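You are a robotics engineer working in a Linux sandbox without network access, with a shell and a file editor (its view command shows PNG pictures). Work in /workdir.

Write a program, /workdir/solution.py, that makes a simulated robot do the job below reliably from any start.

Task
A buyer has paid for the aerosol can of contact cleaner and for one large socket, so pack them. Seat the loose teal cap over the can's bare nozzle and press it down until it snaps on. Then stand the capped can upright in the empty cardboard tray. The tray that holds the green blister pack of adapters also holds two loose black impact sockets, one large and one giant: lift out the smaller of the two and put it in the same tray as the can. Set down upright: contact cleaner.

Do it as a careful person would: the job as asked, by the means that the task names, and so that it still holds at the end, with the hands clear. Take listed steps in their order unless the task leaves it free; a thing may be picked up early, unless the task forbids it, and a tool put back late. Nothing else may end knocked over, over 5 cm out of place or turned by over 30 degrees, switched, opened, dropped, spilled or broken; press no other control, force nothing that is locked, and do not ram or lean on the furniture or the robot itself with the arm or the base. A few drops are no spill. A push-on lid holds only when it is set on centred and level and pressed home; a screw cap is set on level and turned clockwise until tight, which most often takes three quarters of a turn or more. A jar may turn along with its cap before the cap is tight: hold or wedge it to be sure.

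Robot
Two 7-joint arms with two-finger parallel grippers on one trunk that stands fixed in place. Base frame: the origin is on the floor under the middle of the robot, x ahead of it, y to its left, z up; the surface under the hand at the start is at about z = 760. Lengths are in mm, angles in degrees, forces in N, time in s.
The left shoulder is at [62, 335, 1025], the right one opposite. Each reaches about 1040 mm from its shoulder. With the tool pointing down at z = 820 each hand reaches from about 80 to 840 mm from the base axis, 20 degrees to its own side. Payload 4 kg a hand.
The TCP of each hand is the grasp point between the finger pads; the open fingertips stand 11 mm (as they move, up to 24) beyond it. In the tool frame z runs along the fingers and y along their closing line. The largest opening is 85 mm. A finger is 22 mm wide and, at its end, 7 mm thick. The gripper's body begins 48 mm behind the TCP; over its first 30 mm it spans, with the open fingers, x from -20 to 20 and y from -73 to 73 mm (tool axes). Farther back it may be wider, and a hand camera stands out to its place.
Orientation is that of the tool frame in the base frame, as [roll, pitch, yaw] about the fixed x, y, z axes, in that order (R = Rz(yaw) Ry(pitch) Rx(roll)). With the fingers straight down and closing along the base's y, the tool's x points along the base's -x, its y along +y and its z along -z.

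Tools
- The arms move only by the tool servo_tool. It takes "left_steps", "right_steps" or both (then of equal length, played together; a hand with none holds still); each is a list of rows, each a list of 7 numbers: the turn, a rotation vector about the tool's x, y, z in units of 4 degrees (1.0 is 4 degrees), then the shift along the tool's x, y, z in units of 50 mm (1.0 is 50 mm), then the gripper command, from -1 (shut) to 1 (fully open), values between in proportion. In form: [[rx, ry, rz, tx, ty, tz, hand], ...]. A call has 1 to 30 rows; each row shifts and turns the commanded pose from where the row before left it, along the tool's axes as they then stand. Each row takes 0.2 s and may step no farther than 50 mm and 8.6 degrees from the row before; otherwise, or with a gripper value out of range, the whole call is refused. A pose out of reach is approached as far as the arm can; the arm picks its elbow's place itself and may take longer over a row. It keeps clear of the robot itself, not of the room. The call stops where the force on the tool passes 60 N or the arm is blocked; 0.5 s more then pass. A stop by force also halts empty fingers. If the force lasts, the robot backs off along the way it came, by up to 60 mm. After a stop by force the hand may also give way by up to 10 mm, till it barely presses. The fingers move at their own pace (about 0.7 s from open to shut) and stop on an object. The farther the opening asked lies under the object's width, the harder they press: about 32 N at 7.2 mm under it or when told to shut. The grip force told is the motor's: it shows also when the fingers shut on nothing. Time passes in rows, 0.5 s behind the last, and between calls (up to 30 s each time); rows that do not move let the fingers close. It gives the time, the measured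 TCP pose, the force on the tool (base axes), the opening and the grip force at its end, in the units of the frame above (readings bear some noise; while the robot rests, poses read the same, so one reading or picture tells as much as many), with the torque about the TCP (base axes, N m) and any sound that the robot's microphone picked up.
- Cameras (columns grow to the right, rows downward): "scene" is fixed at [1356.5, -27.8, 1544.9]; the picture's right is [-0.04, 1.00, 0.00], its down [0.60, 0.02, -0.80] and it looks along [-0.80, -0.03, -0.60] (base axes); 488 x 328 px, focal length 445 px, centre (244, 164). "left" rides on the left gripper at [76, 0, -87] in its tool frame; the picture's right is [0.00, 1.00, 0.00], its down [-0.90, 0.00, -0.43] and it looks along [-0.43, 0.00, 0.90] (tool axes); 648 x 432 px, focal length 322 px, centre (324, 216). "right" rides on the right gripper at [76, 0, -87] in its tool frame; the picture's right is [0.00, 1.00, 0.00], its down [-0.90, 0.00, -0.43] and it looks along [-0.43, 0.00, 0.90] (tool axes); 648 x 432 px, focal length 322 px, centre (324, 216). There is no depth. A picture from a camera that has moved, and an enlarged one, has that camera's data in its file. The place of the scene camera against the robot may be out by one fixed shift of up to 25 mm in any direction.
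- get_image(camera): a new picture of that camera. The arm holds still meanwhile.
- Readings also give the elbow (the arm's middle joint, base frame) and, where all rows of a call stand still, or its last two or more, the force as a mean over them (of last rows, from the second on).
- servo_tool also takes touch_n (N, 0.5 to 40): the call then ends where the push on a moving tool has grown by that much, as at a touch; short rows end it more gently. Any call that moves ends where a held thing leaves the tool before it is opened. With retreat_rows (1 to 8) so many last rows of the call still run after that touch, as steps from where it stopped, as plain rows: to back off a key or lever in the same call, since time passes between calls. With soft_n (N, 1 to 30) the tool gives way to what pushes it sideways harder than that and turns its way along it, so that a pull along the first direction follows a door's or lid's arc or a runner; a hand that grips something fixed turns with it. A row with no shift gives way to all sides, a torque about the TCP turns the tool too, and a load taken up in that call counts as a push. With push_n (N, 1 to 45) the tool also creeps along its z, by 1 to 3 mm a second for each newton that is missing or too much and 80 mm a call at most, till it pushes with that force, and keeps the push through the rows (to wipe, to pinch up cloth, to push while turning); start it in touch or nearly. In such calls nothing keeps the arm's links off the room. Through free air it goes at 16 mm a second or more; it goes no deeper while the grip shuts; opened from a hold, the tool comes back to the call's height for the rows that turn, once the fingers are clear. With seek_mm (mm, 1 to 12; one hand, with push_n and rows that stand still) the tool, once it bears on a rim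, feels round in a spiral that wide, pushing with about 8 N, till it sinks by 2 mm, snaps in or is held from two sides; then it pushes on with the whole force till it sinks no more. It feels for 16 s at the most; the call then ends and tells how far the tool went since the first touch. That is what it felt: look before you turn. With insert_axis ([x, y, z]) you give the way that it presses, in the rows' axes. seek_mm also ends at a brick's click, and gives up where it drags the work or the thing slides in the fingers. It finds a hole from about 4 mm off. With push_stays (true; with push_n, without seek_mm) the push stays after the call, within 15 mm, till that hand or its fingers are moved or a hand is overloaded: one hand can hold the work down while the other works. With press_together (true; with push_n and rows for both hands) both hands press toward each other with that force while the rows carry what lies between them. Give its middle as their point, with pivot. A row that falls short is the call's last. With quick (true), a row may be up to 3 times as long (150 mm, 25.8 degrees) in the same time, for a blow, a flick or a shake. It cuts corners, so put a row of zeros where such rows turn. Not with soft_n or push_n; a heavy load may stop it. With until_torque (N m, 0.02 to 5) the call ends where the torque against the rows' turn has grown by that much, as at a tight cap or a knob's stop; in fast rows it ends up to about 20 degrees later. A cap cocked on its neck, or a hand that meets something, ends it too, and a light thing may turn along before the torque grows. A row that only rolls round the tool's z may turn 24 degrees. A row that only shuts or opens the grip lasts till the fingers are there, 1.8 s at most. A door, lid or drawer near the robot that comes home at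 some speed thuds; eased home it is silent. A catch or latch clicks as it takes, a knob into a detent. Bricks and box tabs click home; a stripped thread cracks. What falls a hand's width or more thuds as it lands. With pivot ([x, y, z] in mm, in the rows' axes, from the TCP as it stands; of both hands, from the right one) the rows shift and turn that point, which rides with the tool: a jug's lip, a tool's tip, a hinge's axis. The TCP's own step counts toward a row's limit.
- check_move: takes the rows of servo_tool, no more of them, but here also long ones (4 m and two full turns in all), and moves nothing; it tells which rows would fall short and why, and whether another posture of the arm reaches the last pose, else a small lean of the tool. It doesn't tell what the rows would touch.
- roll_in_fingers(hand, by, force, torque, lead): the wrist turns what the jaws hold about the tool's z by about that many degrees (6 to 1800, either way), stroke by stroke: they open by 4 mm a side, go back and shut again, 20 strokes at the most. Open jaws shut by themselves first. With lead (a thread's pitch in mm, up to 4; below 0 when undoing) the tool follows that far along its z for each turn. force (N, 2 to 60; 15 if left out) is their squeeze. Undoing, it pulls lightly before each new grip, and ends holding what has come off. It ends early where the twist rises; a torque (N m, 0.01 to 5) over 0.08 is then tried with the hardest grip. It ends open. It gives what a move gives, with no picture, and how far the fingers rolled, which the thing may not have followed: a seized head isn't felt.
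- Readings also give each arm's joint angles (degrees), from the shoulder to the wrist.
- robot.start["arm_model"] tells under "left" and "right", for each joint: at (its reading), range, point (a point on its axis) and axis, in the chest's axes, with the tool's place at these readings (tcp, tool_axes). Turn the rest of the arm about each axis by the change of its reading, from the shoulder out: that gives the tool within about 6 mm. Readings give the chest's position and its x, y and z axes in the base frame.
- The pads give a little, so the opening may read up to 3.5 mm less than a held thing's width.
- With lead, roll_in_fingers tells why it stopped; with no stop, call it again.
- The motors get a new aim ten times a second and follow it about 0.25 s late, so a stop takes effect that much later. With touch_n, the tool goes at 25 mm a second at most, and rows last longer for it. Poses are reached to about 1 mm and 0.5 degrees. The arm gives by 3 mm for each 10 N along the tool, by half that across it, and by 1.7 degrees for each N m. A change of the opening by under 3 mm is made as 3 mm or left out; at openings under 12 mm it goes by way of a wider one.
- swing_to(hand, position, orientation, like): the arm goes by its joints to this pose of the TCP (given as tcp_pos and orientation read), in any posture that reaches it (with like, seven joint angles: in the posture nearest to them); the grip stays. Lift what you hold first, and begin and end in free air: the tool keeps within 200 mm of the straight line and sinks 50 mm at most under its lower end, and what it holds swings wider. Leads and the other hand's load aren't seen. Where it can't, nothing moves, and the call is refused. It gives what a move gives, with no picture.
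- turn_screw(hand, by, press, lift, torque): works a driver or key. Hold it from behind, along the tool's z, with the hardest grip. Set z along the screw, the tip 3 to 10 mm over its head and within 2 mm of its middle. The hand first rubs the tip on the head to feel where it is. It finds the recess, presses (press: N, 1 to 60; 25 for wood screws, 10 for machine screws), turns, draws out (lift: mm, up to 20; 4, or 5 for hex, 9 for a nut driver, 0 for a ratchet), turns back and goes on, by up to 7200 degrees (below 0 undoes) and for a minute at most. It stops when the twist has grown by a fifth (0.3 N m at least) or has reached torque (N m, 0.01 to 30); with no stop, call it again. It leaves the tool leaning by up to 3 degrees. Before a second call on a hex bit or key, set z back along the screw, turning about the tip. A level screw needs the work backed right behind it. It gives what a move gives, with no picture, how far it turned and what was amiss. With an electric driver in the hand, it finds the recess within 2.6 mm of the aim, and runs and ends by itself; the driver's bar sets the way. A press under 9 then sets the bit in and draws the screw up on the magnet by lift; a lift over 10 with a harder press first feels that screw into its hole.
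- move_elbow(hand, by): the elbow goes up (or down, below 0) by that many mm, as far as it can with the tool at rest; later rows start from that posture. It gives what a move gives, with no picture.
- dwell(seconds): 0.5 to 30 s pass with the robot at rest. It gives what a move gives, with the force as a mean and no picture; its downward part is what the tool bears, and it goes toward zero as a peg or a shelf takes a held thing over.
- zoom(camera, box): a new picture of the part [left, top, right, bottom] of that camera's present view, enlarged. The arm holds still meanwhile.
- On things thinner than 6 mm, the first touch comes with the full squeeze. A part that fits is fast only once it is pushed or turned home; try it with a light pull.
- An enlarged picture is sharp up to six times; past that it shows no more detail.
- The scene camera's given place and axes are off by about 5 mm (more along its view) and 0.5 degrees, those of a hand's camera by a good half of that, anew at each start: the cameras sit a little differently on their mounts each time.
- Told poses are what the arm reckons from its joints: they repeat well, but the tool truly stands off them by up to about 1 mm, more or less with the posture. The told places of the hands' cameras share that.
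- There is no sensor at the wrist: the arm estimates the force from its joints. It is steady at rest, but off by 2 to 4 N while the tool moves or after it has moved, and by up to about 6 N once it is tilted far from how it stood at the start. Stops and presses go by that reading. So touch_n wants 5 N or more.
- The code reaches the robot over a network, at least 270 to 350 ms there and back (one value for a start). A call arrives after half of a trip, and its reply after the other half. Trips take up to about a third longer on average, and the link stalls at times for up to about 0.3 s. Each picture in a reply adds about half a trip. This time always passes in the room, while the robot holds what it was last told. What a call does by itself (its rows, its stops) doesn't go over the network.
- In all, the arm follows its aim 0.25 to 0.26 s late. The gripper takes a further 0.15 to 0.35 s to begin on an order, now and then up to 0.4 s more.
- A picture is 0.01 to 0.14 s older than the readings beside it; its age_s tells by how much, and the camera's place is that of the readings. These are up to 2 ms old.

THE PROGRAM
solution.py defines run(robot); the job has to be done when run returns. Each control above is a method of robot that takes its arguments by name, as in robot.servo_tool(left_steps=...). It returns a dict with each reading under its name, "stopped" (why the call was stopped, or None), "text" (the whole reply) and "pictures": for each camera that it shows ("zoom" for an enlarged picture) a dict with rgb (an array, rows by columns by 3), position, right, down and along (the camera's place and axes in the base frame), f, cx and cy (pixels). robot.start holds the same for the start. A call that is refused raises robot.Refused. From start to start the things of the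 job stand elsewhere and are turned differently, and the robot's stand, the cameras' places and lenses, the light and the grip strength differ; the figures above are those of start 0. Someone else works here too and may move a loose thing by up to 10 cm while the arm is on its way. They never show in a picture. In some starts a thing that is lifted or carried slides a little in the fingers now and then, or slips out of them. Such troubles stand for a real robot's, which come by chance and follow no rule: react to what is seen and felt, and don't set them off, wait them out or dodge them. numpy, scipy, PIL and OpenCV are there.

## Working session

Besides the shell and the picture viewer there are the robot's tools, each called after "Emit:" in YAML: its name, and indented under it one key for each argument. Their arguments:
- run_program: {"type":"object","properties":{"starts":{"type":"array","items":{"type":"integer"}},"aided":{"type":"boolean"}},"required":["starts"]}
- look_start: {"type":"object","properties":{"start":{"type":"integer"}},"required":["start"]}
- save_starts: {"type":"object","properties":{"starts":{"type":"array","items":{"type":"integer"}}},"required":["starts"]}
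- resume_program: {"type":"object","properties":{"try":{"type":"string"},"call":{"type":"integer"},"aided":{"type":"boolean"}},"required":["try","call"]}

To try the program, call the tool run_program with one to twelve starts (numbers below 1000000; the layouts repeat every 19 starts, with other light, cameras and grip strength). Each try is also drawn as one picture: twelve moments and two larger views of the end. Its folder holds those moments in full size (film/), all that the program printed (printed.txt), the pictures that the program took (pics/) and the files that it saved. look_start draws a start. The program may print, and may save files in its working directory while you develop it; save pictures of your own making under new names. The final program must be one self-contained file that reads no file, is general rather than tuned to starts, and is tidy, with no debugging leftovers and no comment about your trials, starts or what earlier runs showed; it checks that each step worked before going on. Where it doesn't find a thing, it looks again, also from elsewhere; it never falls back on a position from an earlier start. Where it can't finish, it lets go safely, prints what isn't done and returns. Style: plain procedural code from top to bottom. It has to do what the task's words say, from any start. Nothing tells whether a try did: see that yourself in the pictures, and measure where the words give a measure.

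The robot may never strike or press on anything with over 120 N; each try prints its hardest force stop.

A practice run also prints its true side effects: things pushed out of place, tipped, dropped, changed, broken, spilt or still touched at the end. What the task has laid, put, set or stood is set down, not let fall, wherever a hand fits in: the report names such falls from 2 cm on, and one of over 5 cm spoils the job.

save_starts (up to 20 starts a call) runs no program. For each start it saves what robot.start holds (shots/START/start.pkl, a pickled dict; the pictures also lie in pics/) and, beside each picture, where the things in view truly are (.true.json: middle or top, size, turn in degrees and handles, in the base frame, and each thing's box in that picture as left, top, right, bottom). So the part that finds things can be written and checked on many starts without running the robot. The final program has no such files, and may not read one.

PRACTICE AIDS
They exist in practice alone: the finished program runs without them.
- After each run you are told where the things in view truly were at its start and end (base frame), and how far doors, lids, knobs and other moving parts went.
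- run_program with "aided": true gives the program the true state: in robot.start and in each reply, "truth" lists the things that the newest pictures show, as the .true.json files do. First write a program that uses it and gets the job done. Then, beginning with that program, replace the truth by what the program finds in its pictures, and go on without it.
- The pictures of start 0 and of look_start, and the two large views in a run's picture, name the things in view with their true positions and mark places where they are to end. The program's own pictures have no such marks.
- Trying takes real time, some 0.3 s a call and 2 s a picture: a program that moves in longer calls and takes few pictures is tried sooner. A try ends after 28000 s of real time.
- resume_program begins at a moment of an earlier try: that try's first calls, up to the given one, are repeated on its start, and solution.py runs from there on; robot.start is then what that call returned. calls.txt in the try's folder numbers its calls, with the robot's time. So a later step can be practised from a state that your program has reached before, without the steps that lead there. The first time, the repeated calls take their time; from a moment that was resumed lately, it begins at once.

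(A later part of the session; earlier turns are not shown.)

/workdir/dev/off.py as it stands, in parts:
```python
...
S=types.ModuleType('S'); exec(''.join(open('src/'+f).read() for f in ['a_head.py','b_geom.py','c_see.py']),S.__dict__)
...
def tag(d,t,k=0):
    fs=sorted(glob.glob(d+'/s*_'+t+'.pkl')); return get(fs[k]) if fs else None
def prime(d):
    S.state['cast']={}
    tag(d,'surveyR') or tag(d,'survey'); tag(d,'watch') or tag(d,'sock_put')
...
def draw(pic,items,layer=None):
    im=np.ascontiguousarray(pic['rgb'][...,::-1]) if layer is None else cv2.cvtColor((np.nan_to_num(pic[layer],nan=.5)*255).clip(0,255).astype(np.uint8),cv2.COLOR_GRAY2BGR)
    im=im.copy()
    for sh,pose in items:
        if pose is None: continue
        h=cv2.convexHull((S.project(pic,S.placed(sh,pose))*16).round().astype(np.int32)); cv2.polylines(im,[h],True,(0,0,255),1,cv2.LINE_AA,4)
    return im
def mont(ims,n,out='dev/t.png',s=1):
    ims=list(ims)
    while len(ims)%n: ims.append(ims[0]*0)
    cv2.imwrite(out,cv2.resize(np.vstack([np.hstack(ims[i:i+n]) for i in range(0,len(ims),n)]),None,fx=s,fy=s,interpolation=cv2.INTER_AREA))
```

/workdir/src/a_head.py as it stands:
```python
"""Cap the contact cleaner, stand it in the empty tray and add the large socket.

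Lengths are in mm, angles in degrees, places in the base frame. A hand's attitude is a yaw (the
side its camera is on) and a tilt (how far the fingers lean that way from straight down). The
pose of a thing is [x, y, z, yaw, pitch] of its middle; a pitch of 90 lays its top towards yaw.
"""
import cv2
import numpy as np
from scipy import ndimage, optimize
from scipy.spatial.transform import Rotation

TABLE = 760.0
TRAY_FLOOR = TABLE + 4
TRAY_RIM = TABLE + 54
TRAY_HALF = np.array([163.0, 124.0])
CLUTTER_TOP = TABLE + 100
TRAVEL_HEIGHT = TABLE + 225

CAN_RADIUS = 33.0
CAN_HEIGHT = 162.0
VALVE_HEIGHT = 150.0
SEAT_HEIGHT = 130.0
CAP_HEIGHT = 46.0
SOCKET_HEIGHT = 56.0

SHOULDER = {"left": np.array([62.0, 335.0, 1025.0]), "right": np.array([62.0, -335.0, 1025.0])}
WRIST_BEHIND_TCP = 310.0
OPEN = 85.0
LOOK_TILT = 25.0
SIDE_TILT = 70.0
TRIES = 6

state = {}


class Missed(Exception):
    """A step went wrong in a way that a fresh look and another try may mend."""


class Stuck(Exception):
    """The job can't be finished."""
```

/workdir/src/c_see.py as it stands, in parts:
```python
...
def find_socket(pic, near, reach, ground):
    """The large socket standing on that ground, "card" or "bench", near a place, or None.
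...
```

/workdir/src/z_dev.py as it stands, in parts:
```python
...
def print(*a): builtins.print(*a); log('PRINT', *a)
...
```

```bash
    """A new picture from the hand's camera, with its layers."""
    pic = dict(state["robot"].get_image(camera=hand)["pictures"][hand])
    for key in ("position", "right", "down", "along"):
        pic[key] = np.asarray(pic[key], float)
    pic["position"] = pic["position"] + state["mount"][hand] @ [pic["right"], pic["down"]]
    return add_layers(pic, hand, tcp(hand), axes_of(hand), gap_of(hand))


def play(hand, rows, **options):
    """Runs the rows; tells whether they ended at a touch."""
    rows = [[float(v) for v in row] + [state["grip"][hand] / (OPEN / 2) - 1] for row in rows]
    for first in range(0, len(rows), 30):
        stopped = call(state["robot"].servo_tool, **{hand + "_steps": rows[first:first + 30]}, **options)["stopped"]
        if stopped and "left the tool" in stopped:
            state["home"][hand] = None
            raise Missed("the held thing slipped out")
        if stopped and not options:
            raise Missed("the %s arm was stopped" % hand)
        if stopped:
            return True
    return False


def rows_to(hand, target, yaw, tilt, step):
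    """Rows along a straight line on which yaw and tilt change evenly."""
    (yaw0, tilt0), axes, way = attitude(hand), axes_of(hand), target - tcp(hand)
    count = int(np.ceil(max(np.linalg.norm(way) / step, np.hypot(yaw - yaw0, tilt - tilt0) / 7.5, 1)))
    rows = []
    for share in np.arange(1, count + 1) / count:
        ahead = tool_axes(yaw0 + share * (yaw - yaw0), tilt0 + share * (tilt - tilt0))
        twist = np.degrees(Rotation.from_matrix(axes.T @ ahead).as_rotvec())
        rows.append([*(twist / 4), *(axes.T @ way / count / 50)])
        axes = ahead
    return rows


def move(hand, target, yaw=None, tilt=None, step=40):
    """Goes straight to a pose; without yaw and tilt the hand keeps its attitude."""
    if yaw is None:
        yaw, tilt = attitude(hand)
    for _ in range(3):
        play(hand, rows_to(hand, target, yaw, tilt, step))
        if np.linalg.norm(tcp(hand) - target) < 2:
            return
    if np.linalg.norm(tcp(hand) - target) > 8:
        raise Missed("the %s hand can't reach its aim" % hand)


def rise(hand):
    if tcp(hand)[2] < TRAVEL_HEIGHT - 5:
        move(hand, at_height(tcp(hand), TRAVEL_HEIGHT))


def travel(hand, target, yaw, tilt):
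    """Goes up clear of everything on the bench and then over to a high pose."""
    rise(hand)
    move(hand, target, yaw, tilt)


def feel_down(hand, lowest, force, step=3):
    """Lowers the hand until it touches with that force; tells whether it did."""
    return play(hand, rows_to(hand, at_height(tcp(hand), lowest), *attitude(hand), step), touch_n=force)


def grip(hand, opening):
    if state["grip"][hand] != opening:
        state["grip"][hand] = opening
        play(hand, [[0] * 6])


def close_on(hand, opening, least, most):
    """Grips a thing whose width lies in that range and notes where it came from."""
    grip(hand, opening)
    if not least < gap_of(hand) < most:
        raise Missed("the fingers didn't get hold")
    state["home"][hand] = (tcp(hand), *attitude(hand))


def set_down(hand, z, slack):
    """Lowers a held thing until it stands, with the TCP at z or up to slack higher, and lets go."""
    move(hand, at_height(tcp(hand), min(tcp(hand)[2], z + slack + 6)), step=20)
    for _ in range(4):
        before = tcp(hand)[2]
        if not feel_down(hand, z - 14, 6):
            raise Missed("nothing bears the held thing there")
        if tcp(hand)[2] < z + 4 or before - tcp(hand)[2] < 3:
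            break
    grip(hand, OPEN)
    state["home"][hand] = None


def withdraw(hand):
    """Takes the open hand away along its fingers and then up."""
    if tcp(hand)[2] < TRAVEL_HEIGHT - 5:
        move(hand, tcp(hand) - 70 * axes_of(hand)[:, 2], step=25)
        rise(hand)


def let_go(hand):
    """Puts back whatever the hand still holds and takes the hand clear."""
    if state["home"][hand] is not None:
        place, yaw, tilt = state["home"][hand]
        if apart(tcp(hand), place) > 10:
            travel(hand, at_height(place, TRAVEL_HEIGHT + 20), yaw, tilt)
        set_down(hand, place[2], 70)
    grip(hand, OPEN if gap_of(hand) < 70 else state["grip"][hand])
    withdraw(hand)


def swing(hand, position, yaw, tilt, like):
    orientation = Rotation.from_matrix(tool_axes(yaw, tilt)).as_euler("xyz", degrees=True)
    reply = call(state["robot"].swing_to, hand=hand, position=[float(v) for v in position],
                 orientation=[float(v) for v in orientation], like=like)
    if reply["stopped"]:
        raise Stuck("the %s arm was stopped" % hand)


# ---------------------------------------------------------------- looking and picking

WATCH_POSE = (np.array([600.0, 110.0, 1120.0]), -85.0, 55.0)
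LOOKOUTS = {"right": [(500, -280), (700, -300), (560, -130), (520, -480)],
            "left": [(560, 300), (680, 300), (500, 450), (560, 150)]}


def look_from(hand, lookout):
    place = at_height(lookout, TABLE + 340)
    travel(hand, place, heading(hand, place), LOOK_TILT)
    return take(hand)


def search(hand, name, find):
    """Looks for a thing from one lookout after another; for the right hand the left one helps."""
    for lookout in LOOKOUTS[hand]:
        found = find(look_from(hand, lookout))
        if found is None and hand == "right":
            found = find(take("left"))
        if found is not None:
            return found
    raise Stuck("%s isn't to be seen" % name)


def overhead(hand, find, place, aside=0.0):
    """The thing's pose and picture from straight above it, with the hand turned that far aside."""
    for _ in range(4):
        yaw = heading(hand, place) + aside
        travel(hand, at_height(place, max(TRAVEL_HEIGHT, place[2] + 130)) - 32 * unit(yaw), yaw, LOOK_TILT)
        pic = take(hand)
        found = find(pic, place)
        if found is None:
            break
        if apart(found, place) < 20:
            return found, pic
        place = found
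    raise Missed("the thing isn't where it was seen")


def sight(hand, find, place):
    """Like overhead; the first time, two turned looks also tell how the camera sits on its mount."""
    if hand in state["mount known"]:
        return overhead(hand, find, place)
    first, one = overhead(hand, find, place, 50)
    second, other = overhead(hand, find, first, -50)
    lever = np.c_[one["right"] - other["right"], one["down"] - other["down"]]
    shift = np.linalg.solve(lever[:2], (second - first)[:2])
    place = first[:3] + shift @ [one["right"], one["down"]]
    state["mount"][hand] = shift
    found, pic = overhead(hand, find, at_height(place, first[2]))
    if np.linalg.norm(shift) > 15 or apart(found, place) > 2.5:
        raise Missed("the thing moved while it was being measured")
    state["mount known"].add(hand)
    return found, pic


def roomiest_yaw(hand, pic, ground, thing, position, tilt, opening, can=None):
    """The yaw at which the open fingers find the most room beside a thing."""
    fingers = lattice([-11, 11], np.array([-1, 1]) * (opening / 2 + 11), [0])
    knuckles = lattice([-14, 14], np.array([-1, 1]) * (opening / 2 + 34), [-40])
    body = np.vstack([fingers, fingers - [0, 0, 30], knuckles, knuckles * [1, 0.8, 1]])
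    yaws = heading(hand, position) + np.arange(-115, 116, 5)
    own = placed(circles((40, -20), (40, 25)), thing)
    room = room_on(pic, ground, np.array([body @ tool_axes(yaw, tilt).T + position for yaw in yaws]), own).min(1)
    score = np.minimum(room, 15) - 0.02 * np.abs(yaws - heading(hand, position))
    for k, yaw in enumerate(yaws):
        if can is not None:
            score[k] = min(score[k], room_beside_can(can, position, yaw, tilt) - 10)
        if wrist_reach(hand, at_height(position, TRAVEL_HEIGHT), yaw, tilt) > 728:
            score[k] -= 100
    return yaws[score.argmax()]


def reach_down(hand, find, thing, position, yaw, tilt, opening):
    """Lowers the open fingers round a thing, after a last look that it is still there."""
    grip(hand, opening)
    travel(hand, at_height(position, TRAVEL_HEIGHT), yaw, tilt)
    move(hand, position + [0, 0, 70])
    found = find(take(hand), thing)
    if found is None or apart(found, thing) > 6:
        raise Missed("the thing isn't where it was seen")
    if feel_down(hand, position[2], 9, step=5) and tcp(hand)[2] > position[2] + 6:
        raise Missed("the fingers came down on something")


E
cat > src/e_job.py <<'E'
# ---------------------------------------------------------------- capping the can

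def cap_on_bench(pic, near=None):
    return find_cap(pic, TABLE)


def cap_on_can(pic, near=None):
    return find_cap(pic, TABLE + SEAT_HEIGHT)


def cap_anywhere(pic):
    on_can = cap_on_can(pic)
    return cap_on_bench(pic) if on_can is None else on_can


def cap_in_hand(shape, offset, pic):
    """The cap's pose in the right hand, given its offset from the TCP when it was gripped."""
    yaw = attitude("right")[0]
    pose = find_held_cap(pic, shape, np.r_[tcp("right") + turn(yaw) @ offset, yaw, 0])
    if pose is None:
        state["home"]["right"] = None
        raise Missed("the held thing is no longer in the fingers")
    return pose


def pick_up_cap(cap, can):
    """Returns the cap's offset from the TCP."""
    cap, pic = sight("right", cap_on_bench, cap)
    state["nearest x"] = min(state["nearest x"], cap[0])
    can_now = find_bare_can(take("left"))
    position = at_height(cap, TABLE + 30)
    yaw = roomiest_yaw("right", pic, "bench", cap, position, 0, OPEN, can if can_now is None else can_now)
    reach_down("right", cap_on_bench, cap, position, yaw, 0, OPEN)
    close_on("right", 58, 59, 69)
    return np.array([0, 0, cap[2] - tcp("right")[2]])


def line_up_cap(offset, can):
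    """Brings the held cap level over the nozzle; returns its offset from the TCP as it is now."""
    for _ in range(TRIES):
        yaw = heading("right", can)
        travel("right", at_height(can, TRAVEL_HEIGHT + 10) - 62 * unit(yaw), yaw, 0)
        pic = take("right")
        cap = cap_in_hand(SQUEEZED_CAP_SHAPE, offset, pic)
        valve = find_valve(pic, can)
        if valve is None or apart(valve, can) > 20:
            can = find_bare_can(take("left")) if valve is None else valve
            if can is None:
                break
            continue
        pitch = cap[4] if abs(cap[4]) > 7 else 0.0
        now = turn(yaw, -pitch) @ turn(yaw).T @ (cap[:3] - tcp("right"))
        move("right", at_height(valve, TABLE + CAN_HEIGHT + 12 + CAP_HEIGHT / 2) - now, yaw, pitch, step=20)
        can = find_bare_can(take("left"))
        if can is None or apart(can, valve) < 20:
            return now
    raise Missed("the can isn't where it was seen")


def press_with_fingertips(cap):
    """Presses on the middle of a cap that sits loose on the can."""
    cap, _ = sight("right", cap_on_can, cap)
    top = cap[2] + CAP_HEIGHT / 2
    grip("right", 12)
    move("right", at_height(cap, top + 45), heading("right", cap), 0)
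    feel_down("right", top + 5, 30, step=2)
    move("right", at_height(cap, top + 60))
    grip("right", OPEN)


def cap_the_can():
    cap = search("right", "the cap", cap_anywhere)
    if cap[2] > TABLE + SEAT_HEIGHT:
        press_with_fingertips(cap)
    else:
        offset = pick_up_cap(cap, search("right", "the can", find_bare_can) if state["can"] is None else state["can"])
    if not state["snapped"]:
        raise Missed("the cap hasn't snapped on")


E
cat > src/e_job.py <<'E'
# ---------------------------------------------------------------- capping the can

def cap_on_bench(pic, near=None):
    return find_cap(pic, TABLE)


def cap_on_can(pic, near=None):
    return find_cap(pic, TABLE + SEAT_HEIGHT)


def cap_anywhere(pic):
    on_can = cap_on_can(pic)
    return cap_on_bench(pic) if on_can is None else on_can


def cap_in_hand(pic, shape, offset):
    """The cap's pose in the right hand, given its offset from the TCP when it was gripped."""
    yaw = attitude("right")[0]
    pose = find_held_cap(pic, shape, np.r_[tcp("right") + turn(yaw) @ offset, yaw, 0])
    if pose is None:
        state["home"]["right"] = None
        raise Missed("the held thing is no longer in the fingers")
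    return pose


def pick_up_cap(cap, can):
    """Grips the cap from above; returns its offset from the TCP."""
    cap, pic = sight("right", cap_on_bench, cap)
    state["nearest x"] = min(state["nearest x"], cap[0], can[0])
    can_now = find_bare_can(take("left"))
    position = at_height(cap, TABLE + 30)
    yaw = roomiest_yaw("right", pic, "bench", cap, position, 0, OPEN, can if can_now is None else can_now)
    reach_down("right", cap_on_bench, cap, position, yaw, 0, OPEN)
    close_on("right", 58, 59, 69)
    return np.array([0, 0, cap[2] - tcp("right")[2]])


def line_up_cap(offset, can):
    """Brings the held cap level over the nozzle; returns how far its middle is above the TCP."""
    for _ in range(TRIES):
        yaw = heading("right", can)
        travel("right", at_height(can, TRAVEL_HEIGHT + 10) - 62 * unit(yaw), yaw, 0)
        pic = take("right")
        cap = cap_in_hand(pic, SQUEEZED_CAP_SHAPE, offset)
        valve = find_valve(pic, can)
        if valve is None or apart(valve, can) > 20:
            can = find_bare_can(take("left")) if valve is None else valve
            if can is None:
                break
            continue
        pitch = cap[4] if abs(cap[4]) > 7 else 0.0
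        lever = turn(yaw, -pitch) @ turn(yaw).T @ (cap[:3] - tcp("right"))
        move("right", at_height(valve, TABLE + CAN_HEIGHT + 12 + CAP_HEIGHT / 2) - lever, yaw, pitch, step=20)
        can = find_bare_can(take("left"))
        if can is None or apart(can, valve) < 20:
            return lever[2]
    raise Missed("the can isn't where it was seen")


def press_cap_home(above_tcp):
    """Seats the held cap with a light touch, then grips harder and presses."""
    seated = TABLE + SEAT_HEIGHT + CAP_HEIGHT / 2 - above_tcp
    if not feel_down("right", seated - 16, 7) or tcp("right")[2] > seated + 12:
        raise Missed("the cap doesn't sit down on the can")
    state["home"]["right"] = None
    grip("right", 55)
    feel_down("right", tcp("right")[2] - 25, 26, step=2)
    grip("right", OPEN)
    withdraw("right")


def press_with_fingertips(cap):
    """Presses on the middle of a cap that sits loose on the can."""
    cap, _ = sight("right", cap_on_can, cap)
    top = cap[2] + CAP_HEIGHT / 2
    grip("right", 14)
    move("right", at_height(cap, top + 45), heading("right", cap), 0)
    feel_down("right", top + 5, 30, step=2)
    move("right", at_height(cap, top + 60))
    grip("right", OPEN)


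def cap_the_can():
    cap = search("right", "the cap", cap_anywhere)
    if cap[2] > TABLE + SEAT_HEIGHT:
        press_with_fingertips(cap)
    else:
        can = search("right", "the can", find_bare_can)
        press_cap_home(line_up_cap(pick_up_cap(cap, can), can))
    if not state["snapped"]:
        raise Missed("the cap hasn't snapped on")


# ---------------------------------------------------------------- standing the can in the tray

def tray_now():
    """The tray as the watching left hand sees it, or as last seen while the right arm hides it."""
    tray = find_tray(take("left"), state["tray"], 132, 0.55)
    if tray is not None:
        state["tray"] = tray
    return state["tray"]


def far_end(tray):
    """The direction along the tray that leads away from the right shoulder."""
    along = unit(tray[3])
    return along if along @ (tray[:3] - SHOULDER["right"]) > 0 else -along


def side_yaw(place):
    """A yaw for holding the can from the side that leaves the wrist room to draw back."""
    ahead = heading("right", place)
    for yaw in ahead + np.arange(0, 95, 5):
        drawn_back = at_height(place, TABLE + 90) - 80 * tool_axes(yaw, SIDE_TILT)[:, 2]
        if wrist_reach("right", drawn_back, yaw, SIDE_TILT) > 310:
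            break
    return yaw


def pick_up_can(can):
    """Grips the capped can round its body; returns the cap's offset from the TCP."""
    yaw = side_yaw(can)
    position = at_height(can, TABLE + 90) - 3 * unit(yaw)
    ready = position - 80 * tool_axes(yaw, SIDE_TILT)[:, 2]
    travel("right", at_height(ready, TRAVEL_HEIGHT + 25), yaw, SIDE_TILT)
    move("right", ready)
    found = cap_on_can(take("right"))
    if found is None or apart(found, can) > 8:
        raise Missed("the can isn't where it was seen")
    move("right", position, step=20)
    close_on("right", 50, 61, 70)
    return turn(yaw).T @ (can[:3] - tcp("right"))


def carry_can(offset):
    """Takes the can just over the rim to the tray's far half, watching how it hangs.

    Returns its foot's depth below the TCP.
    """
    cap_over_foot = SEAT_HEIGHT + CAP_HEIGHT / 2
    cap = cap_in_hand(take("right"), CAP_AND_BAND_SHAPE, offset)
    bias = cap[:3] - tcp("right") - turn(attitude("right")[0]) @ offset
    tray = tray_now()
    for _ in range(40):
        hand, (yaw, tilt) = tcp("right"), attitude("right")
        lever = cap[:3] - bias - hand
        depth, slide = cap_over_foot - lever[2], offset[2] - lever[2]
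        aim = tray[:3] + 55 * far_end(tray) - lever
        way, outside = apart(aim, hand), outside_tray(tray, hand)
        if slide > 25 and outside > CAN_RADIUS + 10:
            set_down("right", TABLE + depth, 8)
            raise Missed("the can slid in the fingers")
        if way < 12 or (slide > 25 and outside < -CAN_RADIUS - 40):
            return depth
        height = TRAY_RIM + 15 + depth
        if hand[2] < height - 6:
            move("right", at_height(hand, height), step=20)
        else:
            share = min(1, max(45, outside - CAN_RADIUS - 15) / way) if outside > -CAN_RADIUS - 10 else 1
            upright = SIDE_TILT if abs(cap[4]) < 7 and abs(tilt - SIDE_TILT) < 3 else tilt + cap[4]
            move("right", at_height(hand + share * (aim - hand), height),
                 yaw + share * (side_yaw(aim) - yaw), np.clip(upright, 40, 85), step=30)
            tray = tray_now()
        cap = cap_in_hand(take("right"), CAP_AND_BAND_SHAPE, offset)
    raise Missed("the can doesn't get to the tray")


def pack_the_can():
    if state["tray"] is None:
        middle = np.array([750.0, -300.0])
        state["tray"] = search("right", "the empty tray", lambda pic: find_tray(pic, middle, 300, 0.93))
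    can, _ = sight("right", cap_on_can, search("right", "the capped can", cap_on_can))
    if outside_tray(tray_now(), can) > -CAN_RADIUS:
        depth = carry_can(pick_up_can(can))
        set_down("right", TRAY_FLOOR + depth, 10)
        move("right", tcp("right") - 80 * axes_of("right")[:, 2], step=20)
        can = find_cap(take("right"), TRAY_FLOOR + SEAT_HEIGHT)
        if can is None or outside_tray(tray_now(), can) > -CAN_RADIUS:
            raise Missed("the can doesn't stand in the tray")
    state["can"] = can


# ---------------------------------------------------------------- fetching the socket

def socket_by_pack(pic, near=None):
    pack = find_pack(pic)
    return None if pack is None else find_socket(pic, pack, 240, "card")


def socket_on_card(pic, near):
    return find_socket(pic, near, 110, "card")


def socket_on_bench(pic, near):
    return find_socket(pic, near, 150, "bench")


def handover_spot():
    """Bare bench that both hands reach, no nearer its edge than things were seen to stand."""
    pic = look_from("right", LOOKOUTS["right"][0])
    spots = lattice(state["nearest x"] + np.arange(-15, 400, 5), np.arange(-400, 100, 5), [TABLE])
    stretch = apart(spots, SHOULDER["left"])
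    spots, stretch = spots[stretch < 720], stretch[stretch < 720]
    room = room_on(pic, "bench", spots)
    best = np.argmax(np.minimum(room, 90) - 0.03 * stretch)
    if room[best] < 45:
        raise Stuck("there is no bare bench to pass the socket over")
    return spots[best], pic


def check_socket_held(hand):
    if gap_of(hand) < 50:
        state["home"][hand] = None
        raise Missed("the socket slipped out")


def socket_to_bench():
    """The left hand lifts the socket out and stands it where the right one can take it."""
    tilt, opening, hold = 10, 74, 44
    if state["spot"] is None:
        state["spot"] = handover_spot()
        travel("right", np.array([450.0, -500.0, 1050.0]), -20, 10)
    spot, bench = state["spot"]
    socket, pic = sight("left", socket_on_card, search("left", "the large socket", socket_by_pack))
    position = at_height(socket, TRAY_FLOOR + hold)
    yaw = roomiest_yaw("left", pic, "brown", socket, position, tilt, opening)
    reach_down("left", socket_on_card, socket, position, yaw, tilt, opening)
    close_on("left", 40, 53, 64)
    hold = tcp("left")[2] - TRAY_FLOOR
    height = CLUTTER_TOP + hold + 35
    move("left", at_height(position, height), step=25)
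    check_socket_held("left")
    move("left", at_height(spot, height), heading("left", spot), tilt)
    check_socket_held("left")
    set_down("left", TABLE + hold, 25)
    rise("left")
    if socket_on_bench(take("left"), spot) is None:
        raise Missed("the socket doesn't stand on the bench")


def place_for_socket(tray, can, hold, tilt):
    """The TCP's place in the tray, near the robot, that keeps the gripper well clear of the can."""
    spots = placed(lattice(np.arange(-80, 81, 20), np.arange(-40, 41, 20), [0]), tray)
    spots[:, 2] = TRAY_FLOOR + hold

    def merit(spot):
        room = room_beside_can(can, spot, heading("right", spot), tilt)
        return min(room, apart(spot, can) - 63, 45) - 0.02 * apart(spot, SHOULDER["right"]) - 0.02 * apart(spot, tray)

    return max(spots, key=merit)


def socket_to_tray():
    tilt, hold = 25, 37
    travel("left", *WATCH_POSE)
    spot = state["spot"][0]
    socket, pic = sight("right", socket_on_bench, search("right", "the socket", lambda pic: socket_on_bench(pic, spot)))
    position = at_height(socket, TABLE + hold)
    yaw = roomiest_yaw("right", pic, "bench", socket, position, tilt, OPEN, state["can"])
    reach_down("right", socket_on_bench, socket, position, yaw, tilt, OPEN)
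    close_on("right", 40, 53, 64)
    hold = tcp("right")[2] - TABLE
    height = TRAY_RIM + hold + 35
    move("right", at_height(position, height), step=25)
    check_socket_held("right")
    aim = place_for_socket(tray_now(), state["can"], hold, tilt)
    move("right", at_height(aim, height), heading("right", aim), tilt, step=30)
    check_socket_held("right")
    set_down("right", aim[2], 25)
    withdraw("right")


def check_the_tray():
    """A last look from above that the capped can and the socket both stand in the tray."""
    tray = state["tray"]
    pic = look_from("right", tray[:3] - 50 * unit(heading("right", tray)))
    can, socket = find_cap(pic, TRAY_FLOOR + SEAT_HEIGHT), find_socket(pic, tray, 200, "card")
    for name, thing in (("capped can", can), ("socket", socket)):
        if thing is None or outside_tray(tray, thing) > -20:
            raise Stuck("the %s isn't seen standing in the tray" % name)


# ---------------------------------------------------------------- the job

def persist(step, hand):
    """Runs a step, and after a miss again from a fresh look."""
    for _ in range(TRIES):
        try:
            return step()
        except Missed as miss:
            print("Trying again:", miss)
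            let_go(hand)
    raise Stuck("it went wrong %d times" % TRIES)


def run(robot):
    state.update({"robot": robot, "reading": robot.start, "cast": {}, "mount known": set(),
                  "mount": {"left": np.zeros(2), "right": np.zeros(2)}, "grip": {"left": OPEN, "right": OPEN},
                  "home": {"left": None, "right": None}, "snapped": False, "nearest x": np.inf,
                  "tray": None, "can": None, "spot": None})
    steps = [("snap the cap on", cap_the_can, "right"),
             ("stand the can in the tray", pack_the_can, "right"),
             ("lift the socket out", socket_to_bench, "left"),
             ("put the socket in the tray", socket_to_tray, "right"),
             ("check the tray", check_the_tray, "right")]
    try:
        swing("right", [500, -280, 1100], 0, LOOK_TILT, [-5, 10, 0, 80, 0, 65, 0])
        swing("left", *WATCH_POSE, [0, 20, 0, 70, -60, 80, 30])
        take("left")
        while steps:
            persist(*steps[0][1:])
            steps.pop(0)
        print("Done: the capped can and the large socket stand in the tray.")
    except (Stuck, Missed, robot.Refused) as trouble:
        for hand in SHOULDER:
            try:
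                let_go(hand)
            except (Missed, robot.Refused):
                print("The %s hand couldn't be cleared." % hand)
        print("Stopped: %s. Not done: %s." % (trouble, "; ".join(step[0] for step in steps)))
E
cat > src/z_dev.py <<'E'


# ================= development hooks (not part of the final program)
import pickle, builtins, functools, sys, time
LOG = open('log.txt', 'w')
def log(*a): builtins.print(*a, file=LOG, flush=True)
def print(*a): builtins.print(*a); log('PRINT', *a)
_T = {}; _n = [0]
_K = {'lid': 'lid', 'contact cleaner can': 'can', 'large impact socket': 'sock', 'sold tray': 'tray'}
def _r(v):
    if isinstance(v, dict): return 'pic%s' % v.get('n')
    if isinstance(v, (tuple, list)): return [_r(x) for x in v]
    if isinstance(v, np.ndarray): return np.round(v, 1).tolist() if v.size < 10 else 'arr'
    if isinstance(v, float): return round(float(v), 1)
    return getattr(v, '__name__', v)
def _truth(reply):
    for t in reply.get('truth') or []:
        n = _K.get(t['name'])
        if n:
            c = np.array(t.get('centre', t.get('top')))
            if n not in _T or np.abs(c - _T[n]['c']).max() > 1.5 or t.get('tilt') != _T[n].get('tilt'):
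                log('        truth', n, c, 'tilt', t.get('tilt'), 'yaw', t['yaw'])
            _T[n] = dict(t, c=c)
_call = call
def call(control, **k):
    r = _call(control, **k)
    h = k.get('hand') or ('left' if 'left_steps' in k else 'right')
    log('    t%.1f' % r['clock'], h[0], r[h + '_tcp_pos'], _r(attitude(h)), 'F', r[h + '_wrist_force'], 'gap', r[h + '_finger_gap'], r[h + '_grasp_force'],
        'J', np.round(r[h + '_joint angles']).astype(int).tolist(), 'el', int(r[h + '_elbow'][2]), (r['stopped'] or '')[30:90], r.get('heard', ''))
    _truth(r)
    return r
_add = add_layers
def add_layers(pic, hand, position, axes, gap):
    _n[0] += 1; pic['n'] = _n[0]
    raw = {k: pic[k] for k in ('rgb', 'position', 'right', 'down', 'along', 'f', 'cx', 'cy')}
    out = _add(pic, hand, position, axes, gap)
    pickle.dump(dict(pic=raw, cam=hand, cast=state['cast'][hand], T=dict(_T), r={k: v for k, v in state['reading'].items() if k not in ('pictures', 'truth')}), open('p%03d_%s.pkl' % (_n[0], hand), 'wb'))
    return out
def _trace(name):
    f = globals()[name]
    @functools.wraps(f)
    def g(*a, **k):
        t0 = time.process_time(); out = f(*a, **k); log('  ', name, _r(a), '->', _r(out), '%.1fs' % (time.process_time() - t0)); return out
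    globals()[name] = g
for _name in ['find_cap', 'find_held_cap', 'find_bare_can', 'find_valve', 'find_tray', 'find_pack', 'find_socket', 'roomiest_yaw', 'handover_spot', 'place_for_socket', 'side_yaw', 'find_lying', 'find_fallen_socket']:
    if _name in globals(): _trace(_name)
_run = run
def run(robot):
    _truth(robot.start)
    _run(robot)
    log('mount', state['mount'], 'clock', state['reading']['clock'])
E
cat > build.sh <<'E'
#!/bin/bash
cd /workdir
cat src/a_head.py src/b_geom.py src/c_see.py src/d_arm.py src/e_job.py > solution.py
[ "$1" = dev ] && cat src/z_dev.py >> solution.py
python -m py_compile solution.py && wc -l solution.py; rm -rf __pycache__
E
chmod +x build.sh; ./build.sh dev
cat > dev/t1.py <<'E'
from off import *
for d in sorted(glob.glob('runs/00[56]_*')):
    prime(d); print(d[-7:],end=' ')
    for t,g in [('surveyL','card'),('sock_hi','card'),('sock_lo','card'),('sock2_hi','bench'),('sock2_lo','bench'),('sock_put','bench'),('end','card')]:
        p=tag(d,t)
        if p is None: continue
        c=S.find_socket(p,p['T']['sock']['c']+[0,50,0],300,g)
        print(None if c is None else R(c[:2]-p['T']['sock']['c'][:2]),end=' ')
    p=tag(d,'can_off'); r=p['r']; tc=np.array(r['right_tcp_pos']); A=Rot.from_euler('xyz',r['right_orientation'],degrees=True).as_matrix(); yaw=np.degrees(np.arctan2(A[0,1],-A[1,1]))
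    c=S.find_held_cap(p,S.SQUEEZED_CAP_SHAPE,np.r_[tc-[0,0,14],yaw,0]); v=S.find_valve(p,p['T']['can']['c'])
    if c is not None: print('| rel',R(A.T@(c[:3]-p['T']['lid']['c']-(v-p['T']['can']['c'])*[1,1,0])),R(c[4]),end='')
    print()
E
python dev/t1.py
```

```text
975 solution.py
_start0 [-3.9, 0.2] [-1.0, -0.5] [-1.5, -1.4] [0.9, 1.7] [1.2, 2.0] [-1.5, 0.1] [0.8, 0.7] | rel [-1.6, -0.1, 1.6] -0.5
_start1 [-3.3, -1.2] [-2.5, -0.9] [-2.6, 1.3] [-2.9, -1.7] [-2.5, -1.6] [-3.3, 1.4] [-3.4, -0.9] | rel [-1.0, -0.2, -1.1] 1.9
start10 [-1.6, -0.7] [-0.9, -1.2] [-2.3, -0.5] [1.8, -3.0] [2.2, -2.5] [-0.9, -1.0] [-0.0, -2.9] | rel [-2.2, -0.2, 5.4] 1.4
start11 [6.3, -0.2] [6.4, -0.3] [3.1, -5.7] [-2.7, -3.5] [-2.1, -2.8] [4.3, -4.4] [-4.2, -2.2] | rel [0.1, 0.1, 0.4] 5.0
_start2 [-4.6, -3.7] [-2.1, -2.5] [-3.5, -0.2] [4.5, 0.1] [4.7, 0.3] [-3.1, -0.7] [4.5, -1.9] | rel [-1.3, -1.3, 2.7] -0.8
_start3 [2.0, 0.2] [2.3, 0.8] [2.2, -0.3] [-6.3, -0.8] [-5.2, -0.6] [2.9, -0.4] [-6.5, 2.3] | rel [0.3, -1.3, -1.3] 1.7
_start4 [-3.8, 2.1] [-2.3, 1.4] [-0.1, 2.6] [1.0, -2.7] [1.4, -2.3] [0.1, 3.2] [-0.9, -2.0] | rel [-1.2, 0.8, 2.4] 1.3
_start5 [-1.0, -1.9] [-0.4, -1.9] [-1.2, -1.7] [0.3, -1.2] [-0.2, -0.2] [-1.3, -1.3] [-0.6, -0.9] 
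_start6 [-2.6, 0.8] [-1.7, -0.1] [-1.8, 1.5] [-0.6, -0.9] [-0.7, -0.7] [-1.4, 1.7] [-0.5, -1.5] | rel [-1.7, 0.0, -1.1] 1.3
_start7 [-1.5, 1.5] [0.0, 1.8] [1.5, 0.4] [0.0, 0.2] [-0.1, 1.0] [1.0, 1.6] [0.9, -0.2] | rel [-1.9, -0.4, 2.8] 2.9
_start8 [0.1, 0.2] [-0.1, 1.5] [1.3, 1.3] [1.6, 0.3] None [1.8, 1.5] [0.9, -0.7] | rel [-0.3, -0.4, -0.1] 2.7
_start9 [1.6, 0.5] [2.3, 0.4] [1.3, -3.6] None None [101.5, -70.1] None | rel [-0.9, 0.5, -1.9] 0.3
```

```bash
cd /workdir && cat > dev/t2.py <<'E'
from off import *
ims=[]
for d,t in [('runs/006_start8','sock2_lo'),('runs/006_start9','sock_put')]:
    prime(d); p=tag(d,t); c=S.find_socket(p,p['T']['sock']['c']+[0,50,0],300,'bench'); print(p['T']['sock'])
    ims+=[draw(p,[(S.DRIVE_HOLE_SHAPE,c)]),draw(p,[],'bench'),draw(p,[],'light')]
mont(ims,3,s=.8)
E
python dev/t2.py
```

```text
{'name': 'large impact socket', 'centre': [439.0, -145.0, 788.0], 'size': [60.0, 60.0, 56.0], 'yaw': -37.0, 'tilt': 0, 'foot_top_z': [760.0, 816.0], 'c': array([ 439., -145.,  788.])}
{'name': 'large impact socket', 'centre': [475.0, -31.0, 789.0], 'size': [60.0, 60.0, 56.0], 'yaw': 106.0, 'tilt': 90, 'foot_top_z': [752.0, 826.0], 'c': array([475., -31., 789.])}
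```

View /workdir/dev/t.png

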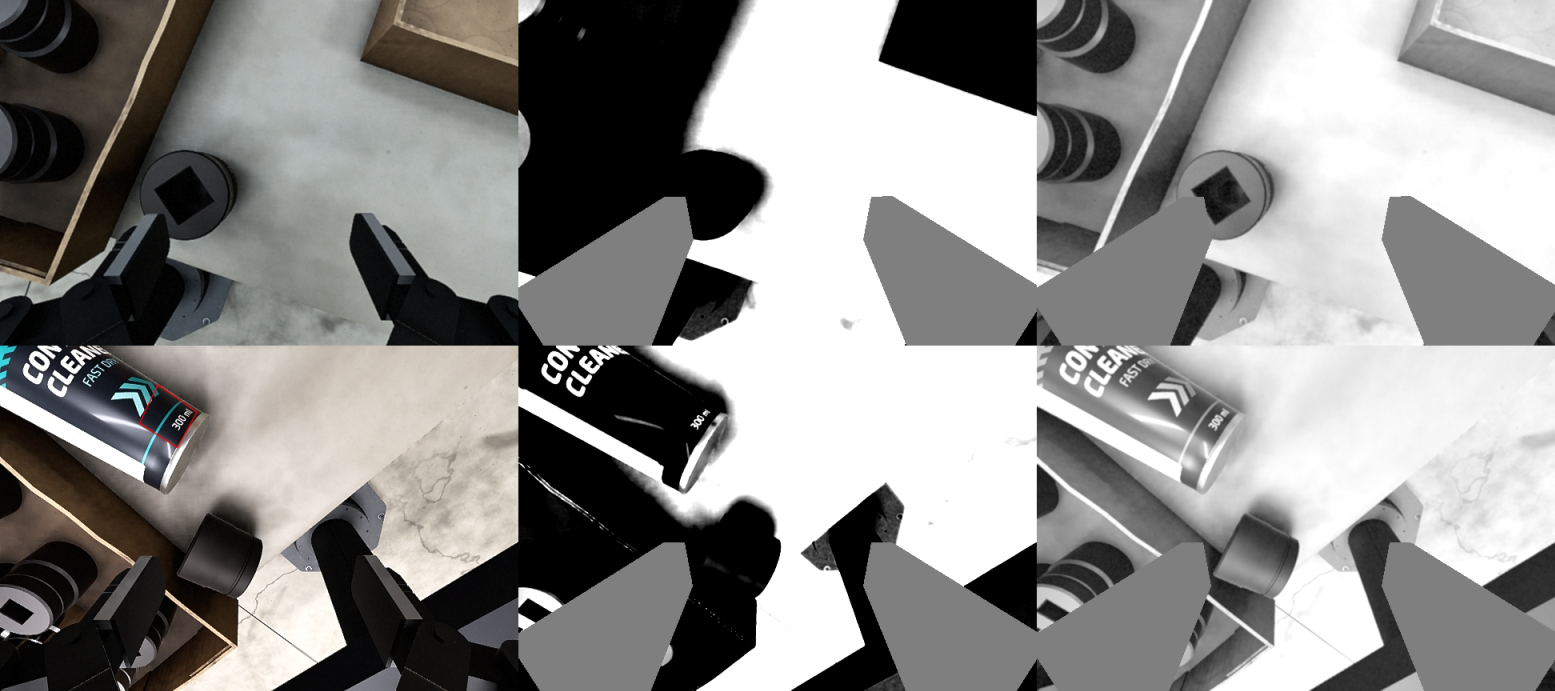

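```bash
cd /workdir && cat build.sh && wc -l src/* && cat src/a_head.py src/b_geom.py
```

```text
#!/bin/bash
cd /workdir
cat src/a_head.py src/b_geom.py src/c_see.py src/d_arm.py src/e_job.py > solution.py
[ "$1" = dev ] && cat src/z_dev.py >> solution.py
python -m py_compile solution.py && wc -l solution.py; rm -rf __pycache__
   43 src/a_head.py
   77 src/b_geom.py
  254 src/c_see.py
  230 src/d_arm.py
  320 src/e_job.py
   51 src/z_dev.py
  975 total
"""Cap the contact cleaner, stand it in the empty tray and add the large socket.

Lengths are in mm, angles in degrees, places in the base frame. A hand's attitude is a yaw (the
side its camera is on) and a tilt (how far the fingers lean that way from straight down). The
pose of a thing is [x, y, z, yaw, pitch] of its middle; a pitch of 90 lays its top towards yaw.
"""
import cv2
import numpy as np
from scipy import ndimage, optimize
from scipy.spatial.transform import Rotation

TABLE = 760.0
TRAY_FLOOR = TABLE + 4
TRAY_RIM = TABLE + 54
TRAY_HALF = np.array([163.0, 124.0])
CLUTTER_TOP = TABLE + 100
TRAVEL_HEIGHT = TABLE + 225

CAN_RADIUS = 33.0
CAN_HEIGHT = 162.0
VALVE_HEIGHT = 150.0
SEAT_HEIGHT = 130.0
CAP_HEIGHT = 46.0
SOCKET_HEIGHT = 56.0

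SHOULDER = {"left": np.array([62.0, 335.0, 1025.0]), "right": np.array([62.0, -335.0, 1025.0])}
WRIST_BEHIND_TCP = 310.0
OPEN = 85.0
LOOK_TILT = 25.0
SIDE_TILT = 70.0
TRIES = 6

state = {}


class Missed(Exception):
    """A step went wrong in a way that a fresh look and another try may mend."""


class Stuck(Exception):
    """The job can't be finished."""


# ---------------------------------------------------------------- geometry

def wrap(angle):
    return (angle + 180) % 360 - 180


def unit(yaw):
    return np.array([np.cos(np.radians(yaw)), np.sin(np.radians(yaw)), 0.0])


def heading(hand, place):
    return np.degrees(np.arctan2(place[1] - SHOULDER[hand][1], place[0] - SHOULDER[hand][0]))


def apart(a, b):
    return np.hypot(a[..., 0] - b[..., 0], a[..., 1] - b[..., 1])


def at_height(place, z):
    return np.array([place[0], place[1], z])


def turn(yaw, pitch=0.0):
    return Rotation.from_euler("ZY", [yaw, pitch], degrees=True).as_matrix()


def tool_axes(yaw, tilt):
    return turn(yaw, -tilt) @ np.diag([1.0, -1.0, -1.0])


def placed(shape, pose):
    return shape @ turn(pose[3], pose[4]).T + pose[:3]


def circles(*rings, count=48):
    """Points on level circles, each given as (radius, z)."""
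    a = np.linspace(0, 2 * np.pi, count, endpoint=False)
    return np.vstack([np.c_[r * np.cos(a), r * np.sin(a), np.full(count, z)] for r, z in rings])


def lattice(xs, ys, zs):
    return np.stack(np.meshgrid(xs, ys, zs, indexing="ij"), -1).reshape(-1, 3).astype(float)


def disc_around(centre, reach, step, z):
    offsets = np.arange(-reach, reach + step / 2, step)
    spots = lattice(centre[0] + offsets, centre[1] + offsets, [z])
    return spots[apart(spots, centre) <= reach]


CAP_SHAPE = circles((33, -23), (33, 18), (31.8, 21.5), (28, 23))
SQUEEZED_CAP_SHAPE = CAP_SHAPE * [0.97, 0.97, 1]
CAP_AND_BAND_SHAPE = np.vstack([CAP_SHAPE, circles((33, -42))])
DRIVE_HOLE_SHAPE = lattice([-13.1, 13.1], [-13.1, 13.1], [SOCKET_HEIGHT / 2])
TRAY_SHAPE = lattice([-TRAY_HALF[0], TRAY_HALF[0]], [-TRAY_HALF[1], TRAY_HALF[1]], [-27, 27])
GRIPPER_SHAPE = np.vstack([lattice([-11, 11], [-54, 54], [17, -20]),
                           lattice([-20, 20], [-73, -40, 40, 73], [-30, -55, -85]),
                           lattice([-55, 65, 101], [-20, 0, 20], [-80, -118]),
                           circles((45, -100), (45, -140), (45, -180), count=12)])


def wrist_reach(hand, position, yaw, tilt):
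    """How far the wrist is from the shoulder with the tool at this pose."""
    return np.linalg.norm(position - WRIST_BEHIND_TCP * tool_axes(yaw, tilt)[:, 2] - SHOULDER[hand])


def room_beside_can(can, position, yaw, tilt):
    """The least distance between the standing can and the gripper at this pose."""
    body = GRIPPER_SHAPE @ tool_axes(yaw, tilt).T + position
    return np.maximum(apart(body, can) - CAN_RADIUS, body[:, 2] - TRAY_FLOOR - SEAT_HEIGHT - CAP_HEIGHT).min()


def outside_tray(tray, place):
    """How far a place lies outside the tray's rim; below zero inside it."""
    return (np.abs(turn(tray[3]).T @ (place[:3] - tray[:3]))[:2] - TRAY_HALF).max()
```

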